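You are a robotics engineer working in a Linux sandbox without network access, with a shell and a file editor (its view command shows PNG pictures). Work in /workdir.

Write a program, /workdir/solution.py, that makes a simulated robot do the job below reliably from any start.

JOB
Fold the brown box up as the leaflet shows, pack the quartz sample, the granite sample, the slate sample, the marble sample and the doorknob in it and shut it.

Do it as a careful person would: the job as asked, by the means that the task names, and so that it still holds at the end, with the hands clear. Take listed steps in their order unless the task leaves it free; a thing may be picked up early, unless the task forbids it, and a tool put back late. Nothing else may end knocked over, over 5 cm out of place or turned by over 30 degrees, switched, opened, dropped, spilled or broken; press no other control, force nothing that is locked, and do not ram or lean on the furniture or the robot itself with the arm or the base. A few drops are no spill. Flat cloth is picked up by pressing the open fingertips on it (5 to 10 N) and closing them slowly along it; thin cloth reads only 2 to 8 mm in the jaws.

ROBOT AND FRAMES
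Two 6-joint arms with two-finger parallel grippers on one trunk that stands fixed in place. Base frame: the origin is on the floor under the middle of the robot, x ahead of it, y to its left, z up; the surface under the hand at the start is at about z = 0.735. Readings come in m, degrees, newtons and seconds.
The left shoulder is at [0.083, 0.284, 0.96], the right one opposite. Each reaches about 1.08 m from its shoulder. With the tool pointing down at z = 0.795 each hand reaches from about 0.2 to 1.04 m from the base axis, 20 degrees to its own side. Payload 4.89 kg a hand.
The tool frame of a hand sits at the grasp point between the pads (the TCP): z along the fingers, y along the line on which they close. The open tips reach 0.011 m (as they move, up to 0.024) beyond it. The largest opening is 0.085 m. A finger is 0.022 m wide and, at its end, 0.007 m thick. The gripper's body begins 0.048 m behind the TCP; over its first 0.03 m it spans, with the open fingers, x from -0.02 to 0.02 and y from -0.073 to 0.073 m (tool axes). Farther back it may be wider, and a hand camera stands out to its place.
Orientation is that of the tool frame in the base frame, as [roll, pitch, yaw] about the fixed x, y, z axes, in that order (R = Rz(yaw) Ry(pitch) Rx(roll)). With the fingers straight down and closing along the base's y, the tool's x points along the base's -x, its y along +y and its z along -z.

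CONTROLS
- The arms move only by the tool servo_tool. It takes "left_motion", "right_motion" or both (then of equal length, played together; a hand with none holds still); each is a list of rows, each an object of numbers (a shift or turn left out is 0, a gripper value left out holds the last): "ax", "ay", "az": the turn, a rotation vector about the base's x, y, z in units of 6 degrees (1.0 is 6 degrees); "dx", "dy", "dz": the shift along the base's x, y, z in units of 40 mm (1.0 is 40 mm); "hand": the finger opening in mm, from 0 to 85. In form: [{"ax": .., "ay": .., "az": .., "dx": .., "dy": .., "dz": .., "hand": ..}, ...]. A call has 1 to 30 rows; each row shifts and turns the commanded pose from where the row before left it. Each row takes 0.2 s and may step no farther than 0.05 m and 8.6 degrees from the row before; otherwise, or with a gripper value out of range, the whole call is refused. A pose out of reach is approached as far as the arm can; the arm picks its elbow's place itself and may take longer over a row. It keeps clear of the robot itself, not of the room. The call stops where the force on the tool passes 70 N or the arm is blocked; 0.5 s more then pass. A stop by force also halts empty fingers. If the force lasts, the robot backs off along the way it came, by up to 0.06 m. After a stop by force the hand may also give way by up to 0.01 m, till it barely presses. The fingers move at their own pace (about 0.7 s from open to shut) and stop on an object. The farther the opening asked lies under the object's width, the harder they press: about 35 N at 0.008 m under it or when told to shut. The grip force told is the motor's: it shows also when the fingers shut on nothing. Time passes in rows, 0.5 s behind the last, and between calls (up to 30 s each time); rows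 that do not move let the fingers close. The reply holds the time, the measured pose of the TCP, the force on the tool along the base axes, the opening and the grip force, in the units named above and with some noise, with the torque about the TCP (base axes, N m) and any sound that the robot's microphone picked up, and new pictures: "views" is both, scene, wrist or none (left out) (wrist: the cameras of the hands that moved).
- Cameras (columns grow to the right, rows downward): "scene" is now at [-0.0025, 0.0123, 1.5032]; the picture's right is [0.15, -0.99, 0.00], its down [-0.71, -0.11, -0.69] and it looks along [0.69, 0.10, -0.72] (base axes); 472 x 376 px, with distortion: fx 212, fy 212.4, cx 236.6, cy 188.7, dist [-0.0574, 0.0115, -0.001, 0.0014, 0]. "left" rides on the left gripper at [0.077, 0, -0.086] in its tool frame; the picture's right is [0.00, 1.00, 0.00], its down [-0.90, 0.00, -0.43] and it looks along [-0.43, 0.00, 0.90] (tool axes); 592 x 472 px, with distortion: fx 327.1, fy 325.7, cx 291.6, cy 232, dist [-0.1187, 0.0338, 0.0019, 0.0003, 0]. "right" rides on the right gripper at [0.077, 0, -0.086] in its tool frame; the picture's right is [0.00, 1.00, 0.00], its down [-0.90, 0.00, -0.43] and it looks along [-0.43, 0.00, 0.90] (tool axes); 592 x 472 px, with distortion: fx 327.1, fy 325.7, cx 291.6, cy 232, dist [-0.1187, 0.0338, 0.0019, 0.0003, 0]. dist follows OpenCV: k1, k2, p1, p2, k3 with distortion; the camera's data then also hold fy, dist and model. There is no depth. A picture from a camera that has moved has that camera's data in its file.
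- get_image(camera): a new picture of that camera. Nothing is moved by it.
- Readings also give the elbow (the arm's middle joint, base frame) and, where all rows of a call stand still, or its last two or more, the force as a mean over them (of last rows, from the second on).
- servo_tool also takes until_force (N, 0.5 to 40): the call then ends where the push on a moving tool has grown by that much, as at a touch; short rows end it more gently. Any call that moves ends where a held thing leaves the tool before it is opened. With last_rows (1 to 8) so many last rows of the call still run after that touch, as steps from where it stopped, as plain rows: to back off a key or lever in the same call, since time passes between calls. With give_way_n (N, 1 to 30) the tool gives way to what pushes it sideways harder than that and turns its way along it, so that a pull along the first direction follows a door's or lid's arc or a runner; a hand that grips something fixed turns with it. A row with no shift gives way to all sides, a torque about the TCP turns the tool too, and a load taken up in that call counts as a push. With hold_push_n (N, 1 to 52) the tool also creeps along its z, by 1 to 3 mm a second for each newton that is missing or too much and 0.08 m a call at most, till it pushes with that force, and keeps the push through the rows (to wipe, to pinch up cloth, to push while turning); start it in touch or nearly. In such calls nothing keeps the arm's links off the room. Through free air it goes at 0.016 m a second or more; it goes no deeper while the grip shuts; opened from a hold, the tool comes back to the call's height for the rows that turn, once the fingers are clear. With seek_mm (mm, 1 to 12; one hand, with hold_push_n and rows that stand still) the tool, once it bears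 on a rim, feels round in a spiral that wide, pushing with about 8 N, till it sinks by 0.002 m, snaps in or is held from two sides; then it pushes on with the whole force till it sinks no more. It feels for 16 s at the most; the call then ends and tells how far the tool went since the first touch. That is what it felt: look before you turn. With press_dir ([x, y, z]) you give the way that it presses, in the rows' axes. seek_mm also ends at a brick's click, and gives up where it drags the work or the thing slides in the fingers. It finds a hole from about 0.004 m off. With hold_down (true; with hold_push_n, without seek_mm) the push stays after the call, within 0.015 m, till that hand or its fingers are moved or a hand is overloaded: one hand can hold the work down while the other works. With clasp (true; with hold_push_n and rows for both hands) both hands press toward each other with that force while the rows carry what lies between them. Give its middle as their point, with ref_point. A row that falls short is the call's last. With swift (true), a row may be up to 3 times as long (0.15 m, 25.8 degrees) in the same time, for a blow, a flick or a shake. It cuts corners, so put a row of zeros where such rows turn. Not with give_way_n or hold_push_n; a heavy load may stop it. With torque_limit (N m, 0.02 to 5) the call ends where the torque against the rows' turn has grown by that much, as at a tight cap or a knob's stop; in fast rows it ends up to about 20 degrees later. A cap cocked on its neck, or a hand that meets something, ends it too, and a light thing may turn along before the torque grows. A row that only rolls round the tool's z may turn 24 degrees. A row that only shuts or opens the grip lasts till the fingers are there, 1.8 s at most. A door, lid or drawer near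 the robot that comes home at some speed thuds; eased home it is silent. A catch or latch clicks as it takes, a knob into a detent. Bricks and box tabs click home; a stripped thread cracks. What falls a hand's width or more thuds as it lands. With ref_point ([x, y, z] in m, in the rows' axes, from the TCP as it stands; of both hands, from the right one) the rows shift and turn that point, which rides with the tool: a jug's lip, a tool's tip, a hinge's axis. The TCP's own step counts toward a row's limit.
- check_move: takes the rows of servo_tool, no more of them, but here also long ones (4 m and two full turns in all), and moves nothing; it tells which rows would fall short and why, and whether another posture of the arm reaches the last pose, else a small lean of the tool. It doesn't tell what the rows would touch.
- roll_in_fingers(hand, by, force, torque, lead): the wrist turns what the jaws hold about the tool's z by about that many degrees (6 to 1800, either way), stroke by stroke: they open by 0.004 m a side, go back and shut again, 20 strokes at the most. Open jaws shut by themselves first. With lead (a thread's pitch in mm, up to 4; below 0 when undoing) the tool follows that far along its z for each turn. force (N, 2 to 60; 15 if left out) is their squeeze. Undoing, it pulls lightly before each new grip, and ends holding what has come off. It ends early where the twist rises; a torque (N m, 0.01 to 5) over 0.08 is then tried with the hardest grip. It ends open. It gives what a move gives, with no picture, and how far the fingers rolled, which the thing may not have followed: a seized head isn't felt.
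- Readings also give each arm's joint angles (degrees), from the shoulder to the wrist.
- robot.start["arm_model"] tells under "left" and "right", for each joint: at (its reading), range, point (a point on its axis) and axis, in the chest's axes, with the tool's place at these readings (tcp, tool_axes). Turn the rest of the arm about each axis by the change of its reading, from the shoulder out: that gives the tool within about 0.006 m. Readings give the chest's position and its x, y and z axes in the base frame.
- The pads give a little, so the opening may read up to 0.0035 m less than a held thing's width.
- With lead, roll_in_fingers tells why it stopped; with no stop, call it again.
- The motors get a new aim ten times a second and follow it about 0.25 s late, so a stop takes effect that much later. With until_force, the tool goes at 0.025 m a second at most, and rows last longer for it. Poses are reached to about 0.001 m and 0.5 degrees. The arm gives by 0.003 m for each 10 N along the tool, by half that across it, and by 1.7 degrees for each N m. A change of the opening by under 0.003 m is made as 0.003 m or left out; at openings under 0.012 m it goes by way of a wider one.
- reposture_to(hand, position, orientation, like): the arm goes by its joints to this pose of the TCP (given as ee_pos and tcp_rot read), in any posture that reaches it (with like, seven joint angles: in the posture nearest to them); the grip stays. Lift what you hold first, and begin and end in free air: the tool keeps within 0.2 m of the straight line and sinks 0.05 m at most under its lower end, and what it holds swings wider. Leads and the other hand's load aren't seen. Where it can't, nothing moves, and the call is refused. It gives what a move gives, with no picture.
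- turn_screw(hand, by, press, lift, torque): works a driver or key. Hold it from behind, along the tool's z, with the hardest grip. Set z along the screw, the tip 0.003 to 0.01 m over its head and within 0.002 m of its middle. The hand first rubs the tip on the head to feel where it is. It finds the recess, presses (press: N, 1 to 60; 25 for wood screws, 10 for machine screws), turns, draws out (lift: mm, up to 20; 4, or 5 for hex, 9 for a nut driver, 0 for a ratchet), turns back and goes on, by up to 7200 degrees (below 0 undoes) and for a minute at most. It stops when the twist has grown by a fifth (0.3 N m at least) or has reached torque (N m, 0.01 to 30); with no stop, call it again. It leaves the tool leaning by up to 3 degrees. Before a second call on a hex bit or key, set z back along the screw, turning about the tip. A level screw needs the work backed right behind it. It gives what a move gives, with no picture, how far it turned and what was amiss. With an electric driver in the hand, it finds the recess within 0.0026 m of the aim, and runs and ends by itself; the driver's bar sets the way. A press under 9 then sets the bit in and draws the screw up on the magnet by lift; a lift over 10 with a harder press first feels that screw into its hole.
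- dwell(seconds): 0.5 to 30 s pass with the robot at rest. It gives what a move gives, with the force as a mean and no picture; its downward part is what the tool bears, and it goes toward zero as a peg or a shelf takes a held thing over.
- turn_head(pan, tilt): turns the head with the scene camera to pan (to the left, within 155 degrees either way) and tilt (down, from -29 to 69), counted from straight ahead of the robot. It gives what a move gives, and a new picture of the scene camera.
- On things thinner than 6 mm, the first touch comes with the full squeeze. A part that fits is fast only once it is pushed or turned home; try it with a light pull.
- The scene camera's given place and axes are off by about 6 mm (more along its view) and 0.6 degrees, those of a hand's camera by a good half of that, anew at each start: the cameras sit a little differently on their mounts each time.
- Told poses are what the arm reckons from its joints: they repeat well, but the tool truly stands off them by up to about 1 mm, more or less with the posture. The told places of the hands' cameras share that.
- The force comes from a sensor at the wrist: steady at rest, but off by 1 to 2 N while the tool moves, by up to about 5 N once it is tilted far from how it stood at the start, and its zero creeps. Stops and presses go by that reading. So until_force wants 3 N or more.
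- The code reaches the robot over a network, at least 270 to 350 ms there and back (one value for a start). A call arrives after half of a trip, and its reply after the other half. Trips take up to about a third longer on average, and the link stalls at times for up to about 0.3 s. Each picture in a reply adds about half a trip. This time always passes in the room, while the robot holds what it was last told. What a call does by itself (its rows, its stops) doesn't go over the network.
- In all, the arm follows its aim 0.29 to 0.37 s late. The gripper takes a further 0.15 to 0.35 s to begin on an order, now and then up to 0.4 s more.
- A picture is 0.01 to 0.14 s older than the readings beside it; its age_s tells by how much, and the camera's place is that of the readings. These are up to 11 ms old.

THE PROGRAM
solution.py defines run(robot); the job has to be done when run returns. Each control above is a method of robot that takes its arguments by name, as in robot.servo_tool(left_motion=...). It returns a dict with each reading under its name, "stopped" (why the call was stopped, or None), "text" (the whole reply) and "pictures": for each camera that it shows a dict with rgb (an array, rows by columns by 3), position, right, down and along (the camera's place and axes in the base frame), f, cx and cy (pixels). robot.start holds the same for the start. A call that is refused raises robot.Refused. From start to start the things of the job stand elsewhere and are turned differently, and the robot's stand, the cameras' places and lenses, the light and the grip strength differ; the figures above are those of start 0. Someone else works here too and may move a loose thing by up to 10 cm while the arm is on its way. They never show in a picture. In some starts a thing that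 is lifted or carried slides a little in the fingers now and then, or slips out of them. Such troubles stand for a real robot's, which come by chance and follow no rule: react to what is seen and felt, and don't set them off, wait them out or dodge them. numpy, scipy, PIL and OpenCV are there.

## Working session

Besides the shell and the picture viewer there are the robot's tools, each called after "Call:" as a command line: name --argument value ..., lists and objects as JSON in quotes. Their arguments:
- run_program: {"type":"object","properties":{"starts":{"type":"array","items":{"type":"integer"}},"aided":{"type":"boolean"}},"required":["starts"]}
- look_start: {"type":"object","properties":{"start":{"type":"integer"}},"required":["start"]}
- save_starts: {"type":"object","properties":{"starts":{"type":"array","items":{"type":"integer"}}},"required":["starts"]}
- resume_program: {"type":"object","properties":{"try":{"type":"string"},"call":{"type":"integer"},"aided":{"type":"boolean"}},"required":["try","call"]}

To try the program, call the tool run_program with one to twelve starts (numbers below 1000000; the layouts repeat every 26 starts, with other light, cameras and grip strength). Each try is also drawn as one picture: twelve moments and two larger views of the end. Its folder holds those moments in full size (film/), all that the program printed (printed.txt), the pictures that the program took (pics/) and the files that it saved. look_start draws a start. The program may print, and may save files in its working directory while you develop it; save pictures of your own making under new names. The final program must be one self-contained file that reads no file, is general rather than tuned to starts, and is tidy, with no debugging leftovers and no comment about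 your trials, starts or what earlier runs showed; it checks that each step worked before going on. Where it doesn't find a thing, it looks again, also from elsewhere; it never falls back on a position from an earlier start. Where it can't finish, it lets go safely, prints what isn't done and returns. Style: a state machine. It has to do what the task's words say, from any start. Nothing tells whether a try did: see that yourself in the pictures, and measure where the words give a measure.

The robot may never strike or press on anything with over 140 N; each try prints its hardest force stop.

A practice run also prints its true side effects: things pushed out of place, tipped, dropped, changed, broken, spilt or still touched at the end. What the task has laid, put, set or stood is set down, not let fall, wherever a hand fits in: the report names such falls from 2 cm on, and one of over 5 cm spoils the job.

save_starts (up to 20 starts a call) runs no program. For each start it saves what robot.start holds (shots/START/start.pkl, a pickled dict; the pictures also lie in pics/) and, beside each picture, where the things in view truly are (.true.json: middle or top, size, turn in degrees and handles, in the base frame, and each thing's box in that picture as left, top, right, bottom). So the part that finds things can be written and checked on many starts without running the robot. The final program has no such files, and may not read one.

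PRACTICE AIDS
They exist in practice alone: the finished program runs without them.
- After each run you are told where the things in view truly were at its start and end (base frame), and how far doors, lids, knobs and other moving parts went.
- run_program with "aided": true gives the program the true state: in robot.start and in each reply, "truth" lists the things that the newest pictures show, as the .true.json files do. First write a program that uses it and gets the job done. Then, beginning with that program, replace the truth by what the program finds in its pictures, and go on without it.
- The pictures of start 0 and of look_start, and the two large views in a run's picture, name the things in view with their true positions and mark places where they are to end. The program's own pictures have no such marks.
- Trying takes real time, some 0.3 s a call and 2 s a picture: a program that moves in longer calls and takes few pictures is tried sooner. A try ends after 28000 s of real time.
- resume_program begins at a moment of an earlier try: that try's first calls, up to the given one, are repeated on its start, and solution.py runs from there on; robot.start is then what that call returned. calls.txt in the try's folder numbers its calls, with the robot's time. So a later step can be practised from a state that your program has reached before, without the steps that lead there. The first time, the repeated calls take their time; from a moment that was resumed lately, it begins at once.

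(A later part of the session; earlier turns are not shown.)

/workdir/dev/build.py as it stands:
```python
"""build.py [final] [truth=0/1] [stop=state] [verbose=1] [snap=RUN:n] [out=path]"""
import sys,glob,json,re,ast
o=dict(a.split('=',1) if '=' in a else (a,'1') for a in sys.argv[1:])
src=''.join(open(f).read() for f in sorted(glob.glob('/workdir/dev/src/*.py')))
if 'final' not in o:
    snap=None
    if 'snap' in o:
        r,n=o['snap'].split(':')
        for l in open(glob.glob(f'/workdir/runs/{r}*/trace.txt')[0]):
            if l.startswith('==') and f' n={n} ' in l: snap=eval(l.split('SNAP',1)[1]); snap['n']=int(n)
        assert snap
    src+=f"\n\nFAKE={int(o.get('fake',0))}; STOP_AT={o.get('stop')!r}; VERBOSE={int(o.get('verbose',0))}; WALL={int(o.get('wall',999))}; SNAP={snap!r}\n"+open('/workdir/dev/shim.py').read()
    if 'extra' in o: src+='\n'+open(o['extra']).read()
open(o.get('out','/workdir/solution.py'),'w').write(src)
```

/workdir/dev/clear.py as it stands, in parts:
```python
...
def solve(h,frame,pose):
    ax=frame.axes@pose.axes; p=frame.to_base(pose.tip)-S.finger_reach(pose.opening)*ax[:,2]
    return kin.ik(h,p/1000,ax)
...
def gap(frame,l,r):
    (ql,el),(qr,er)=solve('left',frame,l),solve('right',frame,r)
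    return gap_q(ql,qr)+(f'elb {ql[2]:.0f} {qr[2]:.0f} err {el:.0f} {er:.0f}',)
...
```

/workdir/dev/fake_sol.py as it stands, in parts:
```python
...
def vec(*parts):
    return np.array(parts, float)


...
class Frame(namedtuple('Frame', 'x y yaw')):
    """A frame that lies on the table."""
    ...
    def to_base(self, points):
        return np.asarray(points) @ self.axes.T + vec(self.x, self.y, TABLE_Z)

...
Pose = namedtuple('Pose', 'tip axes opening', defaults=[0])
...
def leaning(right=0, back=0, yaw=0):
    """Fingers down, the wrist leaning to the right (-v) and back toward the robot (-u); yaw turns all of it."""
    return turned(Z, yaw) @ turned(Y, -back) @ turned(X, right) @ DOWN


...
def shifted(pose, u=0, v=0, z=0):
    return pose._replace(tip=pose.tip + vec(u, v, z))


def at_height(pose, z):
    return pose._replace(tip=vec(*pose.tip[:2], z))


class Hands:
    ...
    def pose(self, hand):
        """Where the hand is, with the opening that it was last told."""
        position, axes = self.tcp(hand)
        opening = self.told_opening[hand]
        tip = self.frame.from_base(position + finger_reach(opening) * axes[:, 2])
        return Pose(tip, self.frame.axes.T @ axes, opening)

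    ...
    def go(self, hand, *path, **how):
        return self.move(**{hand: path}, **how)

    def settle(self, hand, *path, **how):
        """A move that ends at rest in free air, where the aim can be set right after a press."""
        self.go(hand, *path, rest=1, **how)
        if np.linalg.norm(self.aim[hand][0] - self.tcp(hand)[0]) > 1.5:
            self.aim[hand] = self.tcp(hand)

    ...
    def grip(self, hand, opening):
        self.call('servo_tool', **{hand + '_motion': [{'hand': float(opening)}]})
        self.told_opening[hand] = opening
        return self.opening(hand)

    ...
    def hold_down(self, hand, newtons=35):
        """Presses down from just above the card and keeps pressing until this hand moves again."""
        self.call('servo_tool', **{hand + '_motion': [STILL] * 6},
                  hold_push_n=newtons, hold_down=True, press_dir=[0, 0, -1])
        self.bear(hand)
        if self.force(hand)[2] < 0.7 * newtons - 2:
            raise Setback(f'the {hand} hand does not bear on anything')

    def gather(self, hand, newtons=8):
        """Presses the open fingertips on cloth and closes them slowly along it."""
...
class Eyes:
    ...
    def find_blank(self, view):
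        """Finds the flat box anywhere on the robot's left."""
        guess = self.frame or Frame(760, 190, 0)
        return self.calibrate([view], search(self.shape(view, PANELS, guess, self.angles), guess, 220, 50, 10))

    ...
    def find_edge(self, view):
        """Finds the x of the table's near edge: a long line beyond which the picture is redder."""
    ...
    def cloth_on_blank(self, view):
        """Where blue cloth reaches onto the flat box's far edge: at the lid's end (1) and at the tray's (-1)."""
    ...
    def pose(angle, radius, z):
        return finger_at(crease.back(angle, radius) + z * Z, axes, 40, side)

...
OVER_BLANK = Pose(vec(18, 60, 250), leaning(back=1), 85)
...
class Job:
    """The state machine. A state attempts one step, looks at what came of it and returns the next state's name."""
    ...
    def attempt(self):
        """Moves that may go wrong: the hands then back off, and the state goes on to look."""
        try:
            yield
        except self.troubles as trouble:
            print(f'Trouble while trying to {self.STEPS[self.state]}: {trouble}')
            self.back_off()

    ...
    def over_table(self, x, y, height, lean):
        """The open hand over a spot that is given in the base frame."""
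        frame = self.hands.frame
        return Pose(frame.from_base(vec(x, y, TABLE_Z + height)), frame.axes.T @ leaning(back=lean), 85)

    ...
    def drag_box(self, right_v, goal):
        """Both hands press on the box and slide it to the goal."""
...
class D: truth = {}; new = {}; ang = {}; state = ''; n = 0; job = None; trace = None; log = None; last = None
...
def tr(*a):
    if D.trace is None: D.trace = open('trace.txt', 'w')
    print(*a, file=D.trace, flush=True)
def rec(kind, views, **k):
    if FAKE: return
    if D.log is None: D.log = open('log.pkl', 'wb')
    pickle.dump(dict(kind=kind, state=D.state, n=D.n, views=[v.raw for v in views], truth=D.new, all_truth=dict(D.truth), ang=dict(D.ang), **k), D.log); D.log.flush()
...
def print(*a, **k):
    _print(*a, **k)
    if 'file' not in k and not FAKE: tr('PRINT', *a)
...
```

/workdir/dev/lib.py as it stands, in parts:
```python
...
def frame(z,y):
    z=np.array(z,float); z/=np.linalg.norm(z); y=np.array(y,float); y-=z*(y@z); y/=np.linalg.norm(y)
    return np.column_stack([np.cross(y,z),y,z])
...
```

```bash
cd /workdir && for r in 046_start5 046_start6 046_start17 046_start24; do tail -1 runs/$r/printed.txt; stat -c %y runs/$r/trace.txt; done; stat -c '%y %n' runs/046_start5/pics/* | cut -c12-19,36-90 | tr '\n' ';' | cut -c1-1500; echo; grep -E "picture" runs/046_start5/trace.txt | cut -c1-40 | tr '\n' ';'; grep -E "^#" runs/046_start5/trace.txt | awk '{print $1,$2,$3}' | uniq -f2 | tr '\n' ';'
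cat > dev/t6.py <<'E'
import sys; sys.path.insert(0,'/workdir/dev')
from clear import *
def at_cloth(f,tip,opening=0,yaw=-10,right=0):
    return Pose(tip, leaning(right=right,back=np.interp(f.to_base(tip)[0], (960, 1110), (16, 38)), yaw=yaw), opening)
def pin(f,u,v,lean,dpsi=0,flip=0):
    p=f.to_base(vec(u,v,8)); psi=np.degrees(np.arctan2(p[1]+420,p[0]-60))-f.yaw+dpsi
    return Pose(vec(u,v,8),leaning(right=lean,yaw=psi-90) if not flip else leaning(right=-lean,yaw=psi+90))
for name,f,spot,L in (('10',(866,232,-5.3),(100,35),(133,87)),('10b',(834,202,-5.3),(100,35),(133,87)),('22',(817,239,-11.4),(100,35),(127,93)),('24',(701,203,-31),(10,205),(104,271)),('24',(701,203,-31),(35,200),(104,271))):
    f=Frame(*f)
    for lean in (45,50,55,60):
      for flip in (0,1):
        r=pin(f,*spot,lean,flip=flip)
        print(name,spot,lean,flip,gap(f,at_cloth(f,vec(*L,5),62),r),gap(f,at_cloth(f,vec(L[0]-25,L[1]-10,60)),r)[:3])
E
python3 dev/build.py fake=1 out=dev/fake_sol.py; python3 dev/t6.py
```

```text
END t225 n89  {'place_blank': 7, 'free_blank': 5}
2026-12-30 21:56:26.831140674 +0000
END t166 n76  {'place_blank': 6, 'free_blank': 3}
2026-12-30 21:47:36.727115332 +0000
END t270 n108  {'place_blank': 8, 'free_blank': 5}
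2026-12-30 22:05:12.379165799 +0000
END t581 n228  {'place_blank': 11, 'free_blank': 11}
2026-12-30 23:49:15.019464236 +0000
00:00:00 runs/046_start5/pics/000_left.json;00:00:00 runs/046_start5/pics/000_left.png;00:00:00 runs/046_start5/pics/000_right.json;00:00:00 runs/046_start5/pics/000_right.png;00:00:00 runs/046_start5/pics/000_scene.json;00:00:00 runs/046_start5/pics/000_scene.png;00:00:00 runs/046_start5/pics/001_left.json;00:00:00 runs/046_start5/pics/001_left.png;00:00:00 runs/046_start5/pics/004_right.json;00:00:00 runs/046_start5/pics/004_right.png;00:00:00 runs/046_start5/pics/008_left.json;00:00:00 runs/046_start5/pics/008_left.png;00:00:00 runs/046_start5/pics/035_left.json;00:00:00 runs/046_start5/pics/035_left.png;00:00:00 runs/046_start5/pics/045_left.json;00:00:00 runs/046_start5/pics/045_left.png;00:00:00 runs/046_start5/pics/072_left.json;00:00:00 runs/046_start5/pics/072_left.png;00:00:00 runs/046_start5/pics/098_left.json;00:00:00 runs/046_start5/pics/098_left.png;00:00:00 runs/046_start5/pics/107_left.json;00:00:00 runs/046_start5/pics/107_left.png;00:00:00 runs/046_start5/pics/115_left.json;00:00:00 runs/046_start5/pics/115_left.png;

#1 picture x1 left | ;#3 picture x1 right | ;#6 picture x1 left | fbe=4;#26 picture x1 left | fbe=5;#33 picture x1 left | fbe=5;#54 picture x1 left | ;#75 picture x1 left | ;#82 picture x1 left | ;#89 picture x1 left | ;#1 picture x1;#2 t5 survey;#3 picture x1;#4 t9 place_blank;#6 picture x1;#7 t16 free_blank;#23 t59 place_blank;#26 picture x1;#27 t71 free_blank;#31 t80 place_blank;#33 picture x1;#34 t87 free_blank;#51 t129 place_blank;#54 picture x1;#55 t139 free_blank;#72 t184 place_blank;#75 picture x1;#76 t195 free_blank;#80 t204 place_blank;#82 picture x1;#83 t212 place_blank;#89 picture x1;10 (100, 35) 45 0 (78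, 'grip', 'grip', 'elb 47 2 err 0 50') (75, 'grip', 'grip')
10 (100, 35) 45 1 (78, 'grip', 'grip', 'elb 47 2 err 0 50') (75, 'grip', 'grip')
10 (100, 35) 50 0 (79, 'grip', 'grip', 'elb 47 2 err 0 46') (78, 'grip', 'grip')
10 (100, 35) 50 1 (79, 'grip', 'grip', 'elb 47 2 err 0 46') (78, 'grip', 'grip')
10 (100, 35) 55 0 (81, 'grip', 'grip', 'elb 47 2 err 0 43') (81, 'grip', 'grip')
10 (100, 35) 55 1 (81, 'grip', 'grip', 'elb 47 2 err 0 43') (81, 'grip', 'grip')
10 (100, 35) 60 0 (84, 'grip', 'grip', 'elb 47 2 err 0 42') (86, 'grip', 'grip')
10 (100, 35) 60 1 (84, 'grip', 'grip', 'elb 47 2 err 0 42') (86, 'grip', 'grip')
10b (100, 35) 45 0 (41, 'grip', 'grip', 'elb 50 2 err 0 9') (45, 'grip', 'grip')
10b (100, 35) 45 1 (41, 'grip', 'grip', 'elb 50 2 err 0 9') (45, 'grip', 'grip')
10b (100, 35) 50 0 (41, 'grip', 'grip', 'elb 50 2 err 0 3') (48, 'grip', 'grip')
10b (100, 35) 50 1 (41, 'grip', 'grip', 'elb 50 2 err 0 3') (48, 'grip', 'grip')
10b (100, 35) 55 0 (44, 'grip', 'grip', 'elb 50 2 err 0 0') (54, 'grip', 'grip')
10b (100, 35) 55 1 (44, 'grip', 'grip', 'elb 50 2 err 0 0') (54, 'grip', 'grip')
10b (100, 35) 60 0 (50, 'grip', 'grip', 'elb 50 4 err 0 0') (61, 'grip', 'grip')
10b (100, 35) 60 1 (50, 'grip', 'grip', 'elb 50 4 err 0 0') (61, 'grip', 'grip')
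22 (100, 35) 45 0 (51, 'grip', 'grip', 'elb 53 2 err 0 13') (55, 'grip', 'grip')
22 (100, 35) 45 1 (51, 'grip', 'grip', 'elb 53 2 err 0 13') (55, 'grip', 'grip')
22 (100, 35) 50 0 (52, 'grip', 'grip', 'elb 53 2 err 0 7') (58, 'grip', 'grip')
22 (100, 35) 50 1 (52, 'grip', 'grip', 'elb 53 2 err 0 7') (58, 'grip', 'grip')
22 (100, 35) 55 0 (54, 'grip', 'grip', 'elb 53 2 err 0 4') (63, 'grip', 'grip')
22 (100, 35) 55 1 (54, 'grip', 'grip', 'elb 53 2 err 0 4') (63, 'grip', 'grip')
22 (100, 35) 60 0 (59, 'grip', 'grip', 'elb 53 2 err 0 3') (70, 'grip', 'grip')
22 (100, 35) 60 1 (59, 'grip', 'grip', 'elb 53 2 err 0 3') (70, 'grip', 'grip')
24 (10, 205) 45 0 (90, 'grip', 'grip', 'elb 60 2 err 0 14') (86, 'grip', 'grip')
24 (10, 205) 45 1 (90, 'grip', 'grip', 'elb 60 2 err 0 14') (86, 'grip', 'grip')
24 (10, 205) 50 0 (90, 'grip', 'grip', 'elb 60 2 err 0 9') (88, 'grip', 'grip')
24 (10, 205) 50 1 (90, 'grip', 'grip', 'elb 60 2 err 0 9') (88, 'grip', 'grip')
24 (10, 205) 55 0 (93, 'grip', 'grip', 'elb 60 2 err 0 5') (93, 'grip', 'grip')
24 (10, 205) 55 1 (93, 'grip', 'grip', 'elb 60 2 err 0 5') (93, 'grip', 'grip')
24 (10, 205) 60 0 (97, 'grip', 'grip', 'elb 60 2 err 0 5') (100, 'grip', 'grip')
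24 (10, 205) 60 1 (97, 'grip', 'grip', 'elb 60 2 err 0 5') (100, 'grip', 'grip')
24 (35, 200) 45 0 (84, 'grip', 'grip', 'elb 60 2 err 0 15') (84, 'grip', 'grip')
24 (35, 200) 45 1 (84, 'grip', 'grip', 'elb 60 2 err 0 15') (84, 'grip', 'grip')
24 (35, 200) 50 0 (85, 'grip', 'grip', 'elb 60 2 err 0 9') (86, 'grip', 'grip')
24 (35, 200) 50 1 (85, 'grip', 'grip', 'elb 60 2 err 0 9') (86, 'grip', 'grip')
24 (35, 200) 55 0 (87, 'grip', 'grip', 'elb 60 2 err 0 6') (91, 'grip', 'grip')
24 (35, 200) 55 1 (87, 'grip', 'grip', 'elb 60 2 err 0 6') (91, 'grip', 'grip')
24 (35, 200) 60 0 (92, 'grip', 'grip', 'elb 60 2 err 0 6') (97, 'grip', 'grip')
24 (35, 200) 60 1 (92, 'grip', 'grip', 'elb 60 2 err 0 6') (97, 'grip', 'grip')
```

```bash
cd /workdir && for s in 140 166 192 178 204 230 154 180; do echo -n "$s: "; grep PLAN runs/051_start$s/trace.txt; done; for s in 102 128; do echo -n "$s: "; grep PLAN runs/049_start$s/trace.txt; done
cat > dev/x7.py <<'E'
KEY = {0.204: 'a', 0.2925: 'b', 0.1821: 'c', 0.3631: 'a', 0.3112: 'b', 0.2666: 'c', 0.2303: 'd', 0.3071: 'e', 0.1408: 'f', 0.2555: 'g'}
def survey(self):
    D.state = 'survey'
    for spot in (None, (700, 220), (620, 120)):
        view = self.view('left', spot and self.over_table(*spot, 330, lean=3))
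        if self.eyes.find_blank(view) and self.eyes.find_edge(view): break
    self.hands.frame = self.eyes.frame; self.goal_y = self.eyes.frame.y
    return 'place_blank'
Job.survey = survey
def free_blank(self):
    D.state = 'free_blank'; hands = self.hands
    plan = KEY[round(hands.robot.start['left_ee_pos'][1], 4)]; tr('PLAN', plan)
    def overview():
        v = self.view('left', OVER_BLANK)
        if self.eyes.find_blank(v): hands.frame = self.eyes.frame
        return {s.end: s for s in self.eyes.cloth_on_blank(v)}
    def way_to(spot): return hands.frame.to_base(spot)[:2] - (60, -420)
    def draw(spot, handle, corners, back, most=26):
        above = at_cloth(hands, handle, 62)
        hands.go('left', at_height(above, 60))
        w = way_to(spot); pin = Pose(spot, leaning(right=52, yaw=np.degrees(np.arctan2(w[1], w[0])) - hands.frame.yaw - 90))
        hands.go('right', shifted(pin, u=-60, v=-60, z=90), at_height(pin, 40), pin); hands.hold_down('right', 45); self.holder = 'right'
        hands.go('left', at_height(above, 35), rest=2); unloaded = hands.force('left')
        hands.go('left', at_height(above, 3), touch=5); hands.gather('left')
        tip, force = hands.pose('left').tip, 0
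        for corner in corners:
            while (way := np.linalg.norm(corner - tip)) > 1:
                tip = tip + (corner - tip) * min(1, (18 if force < 0.35 * most else 9) / way)
                hands.go('left', at_cloth(hands, tip), step=6, rest=1)
                last, force = force, np.linalg.norm(hands.force('left') - unloaded)
                if force > most and force > last - 1: break
            rec('pic', [self.view('right')], frame=tuple(hands.frame))
        hands.go('left', at_cloth(hands, back), step=12); hands.grip('left', 60)
        hands.go('left', at_height(hands.pose('left'), 110), step=25)
        self.holder = None; hands.settle('right', at_height(pin, 35), shifted(pin, u=-80, v=-120, z=90))
    spot = vec(97, 12, 9) if plan in 'abc' else vec(10, 190, 9)
    w = way_to(spot); short = np.linalg.norm(w) - 1078; tr('SHORT', short)
    snags = {s.end: s for s in self.snags}
    with self.attempt():
        if short > 6:
            self.drag_box(-105, Frame(*(np.array(hands.frame[:2]) - w * short / np.linalg.norm(w)), hands.frame.yaw))
            snags = overview()
        if plan in 'abc':
            s = snags[-1]; h = s.handle + vec(8, 0, 0); u = s.tip[0]; back = vec(u + 70, 90, 20)
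            if plan == 'a': draw(spot, h, [vec(u + 18, 84, 45), vec(u + 18, 84, 115), vec(u + 85, 88, 70)], back)
            if plan == 'b': draw(spot, h, [vec(u + 42, 88, 55), vec(u + 70, 88, 100), vec(u + 100, 88, 60)], back)
            if plan == 'c': draw(spot, h, [vec(u - 10, 88, 50), vec(u - 25, 92, 110), vec(u + 40, 92, 100), vec(u + 90, 90, 60)], back)
        else:
            s = snags[1]; u, v = s.tip[:2]; back = s.handle + vec(s.depth, 5, 20)
            if plan == 'd': draw(spot, s.handle, [vec(u + 18, v + 20, 50), vec(u + 18, v + 15, 135), vec(u + 110, v + 30, 70)], back)
            if plan == 'e': draw(spot, s.handle, [vec(u + 10, v + 60, 50), vec(u + 10, v + 100, 100), vec(u + 100, v + 70, 60)], back)
            if plan == 'f': draw(spot, s.handle, [vec(u + 45, v + 20, 55), vec(u + 80, v + 20, 115), vec(u + 120, v + 30, 60)], back)
            if plan == 'g': draw(spot, s.handle, [vec(u - 10, v + 30, 55), vec(u - 25, v + 35, 130), vec(u + 50, v + 30, 110), vec(u + 110, v + 30, 60)], back)
    overview()
    with self.attempt(): self.drag_box(-105, Frame(*hands.frame.to_base(-20 * X)[:2], hands.frame.yaw))
    overview()
    raise Stop
Job.free_blank = free_blank
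E
cat > dev/t6.py <<'E'
import sys; sys.path.insert(0,'/workdir/dev')
from clear import *
for name,f,spot,L in (('10',(866,232,-5.3),(97,12),(141,87)),('22',(817,239,-11.4),(97,12),(135,93)),('24',(701,203,-31),(10,190),(104,271))):
    f=Frame(*f); w=f.to_base(vec(*spot,9))[:2]-(60,-420); short=np.linalg.norm(w)-1078
    if short>6: f=Frame(*(np.array(f[:2])-w*short/np.linalg.norm(w)),f.yaw)
    r=Pose(vec(*spot,9),leaning(right=52,yaw=np.degrees(np.arctan2(w[1],w[0]))-f.yaw-90))
    ac=lambda t,o=0: Pose(t, leaning(back=np.interp(f.to_base(t)[0], (960, 1110), (16, 38)), yaw=-10), o)
    print(name,round(short),gap(f,ac(vec(*L,5),62),r),gap(f,ac(vec(L[0]-60,L[1],50)),r),gap(f,ac(vec(L[0]-70,L[1],110)),r), gap(f,ac(vec(*L,60),62),r._replace(tip=r.tip+vec(-60,-60,90))), gap(f,ac(vec(*L,60),62),r._replace(tip=r.tip+vec(0,0,31))), solve('right',f,r)[0].round())
E
python3 dev/t6.py
```

```text
140: PLAN a
166: PLAN b
192: PLAN c
178: PLAN a
204: PLAN b
230: PLAN c
154: PLAN d
180: PLAN e
102: PLAN back
128: PLAN along
10 38 (65, 'grip', 'grip', 'elb 49 19 err 0 0') (65, 'grip', 'grip', 'elb 63 19 err 0 0') (100, 'grip', 'cam', 'elb 64 19 err 0 0') (115, 'w2', 'cam', 'elb 49 59 err 0 0') (70, 'grip', 'grip', 'elb 49 22 err 0 0') [ 27.  90.  19. 161.  83.  85.]
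22 -3 (72, 'grip', 'grip', 'elb 52 21 err 0 0') (75, 'grip', 'grip', 'elb 68 21 err 0 0') (109, 'grip', 'cam', 'elb 68 21 err 0 0') (125, 'w2', 'cam', 'elb 51 60 err 0 0') (77, 'grip', 'grip', 'elb 51 24 err 0 0') [ 28.  89.  21. 162.  83.  84.]
24 3 (97, 'grip', 'grip', 'elb 60 16 err 0 0') (92, 'grip', 'grip', 'elb 73 16 err 0 0') (123, 'grip', 'grip', 'elb 73 16 err 0 0') (121, 'w2', 'grip', 'elb 60 54 err 0 0') (102, 'grip', 'grip', 'elb 60 20 err 0 0') [ 37.  92.  16. 159.  83.  85.]
```

```bash
cd /workdir && python3 dev/build.py extra=dev/x7.py wall=32 && python3 -c "import ast;ast.parse(open('solution.py').read())"
```

```text
(no output)
```

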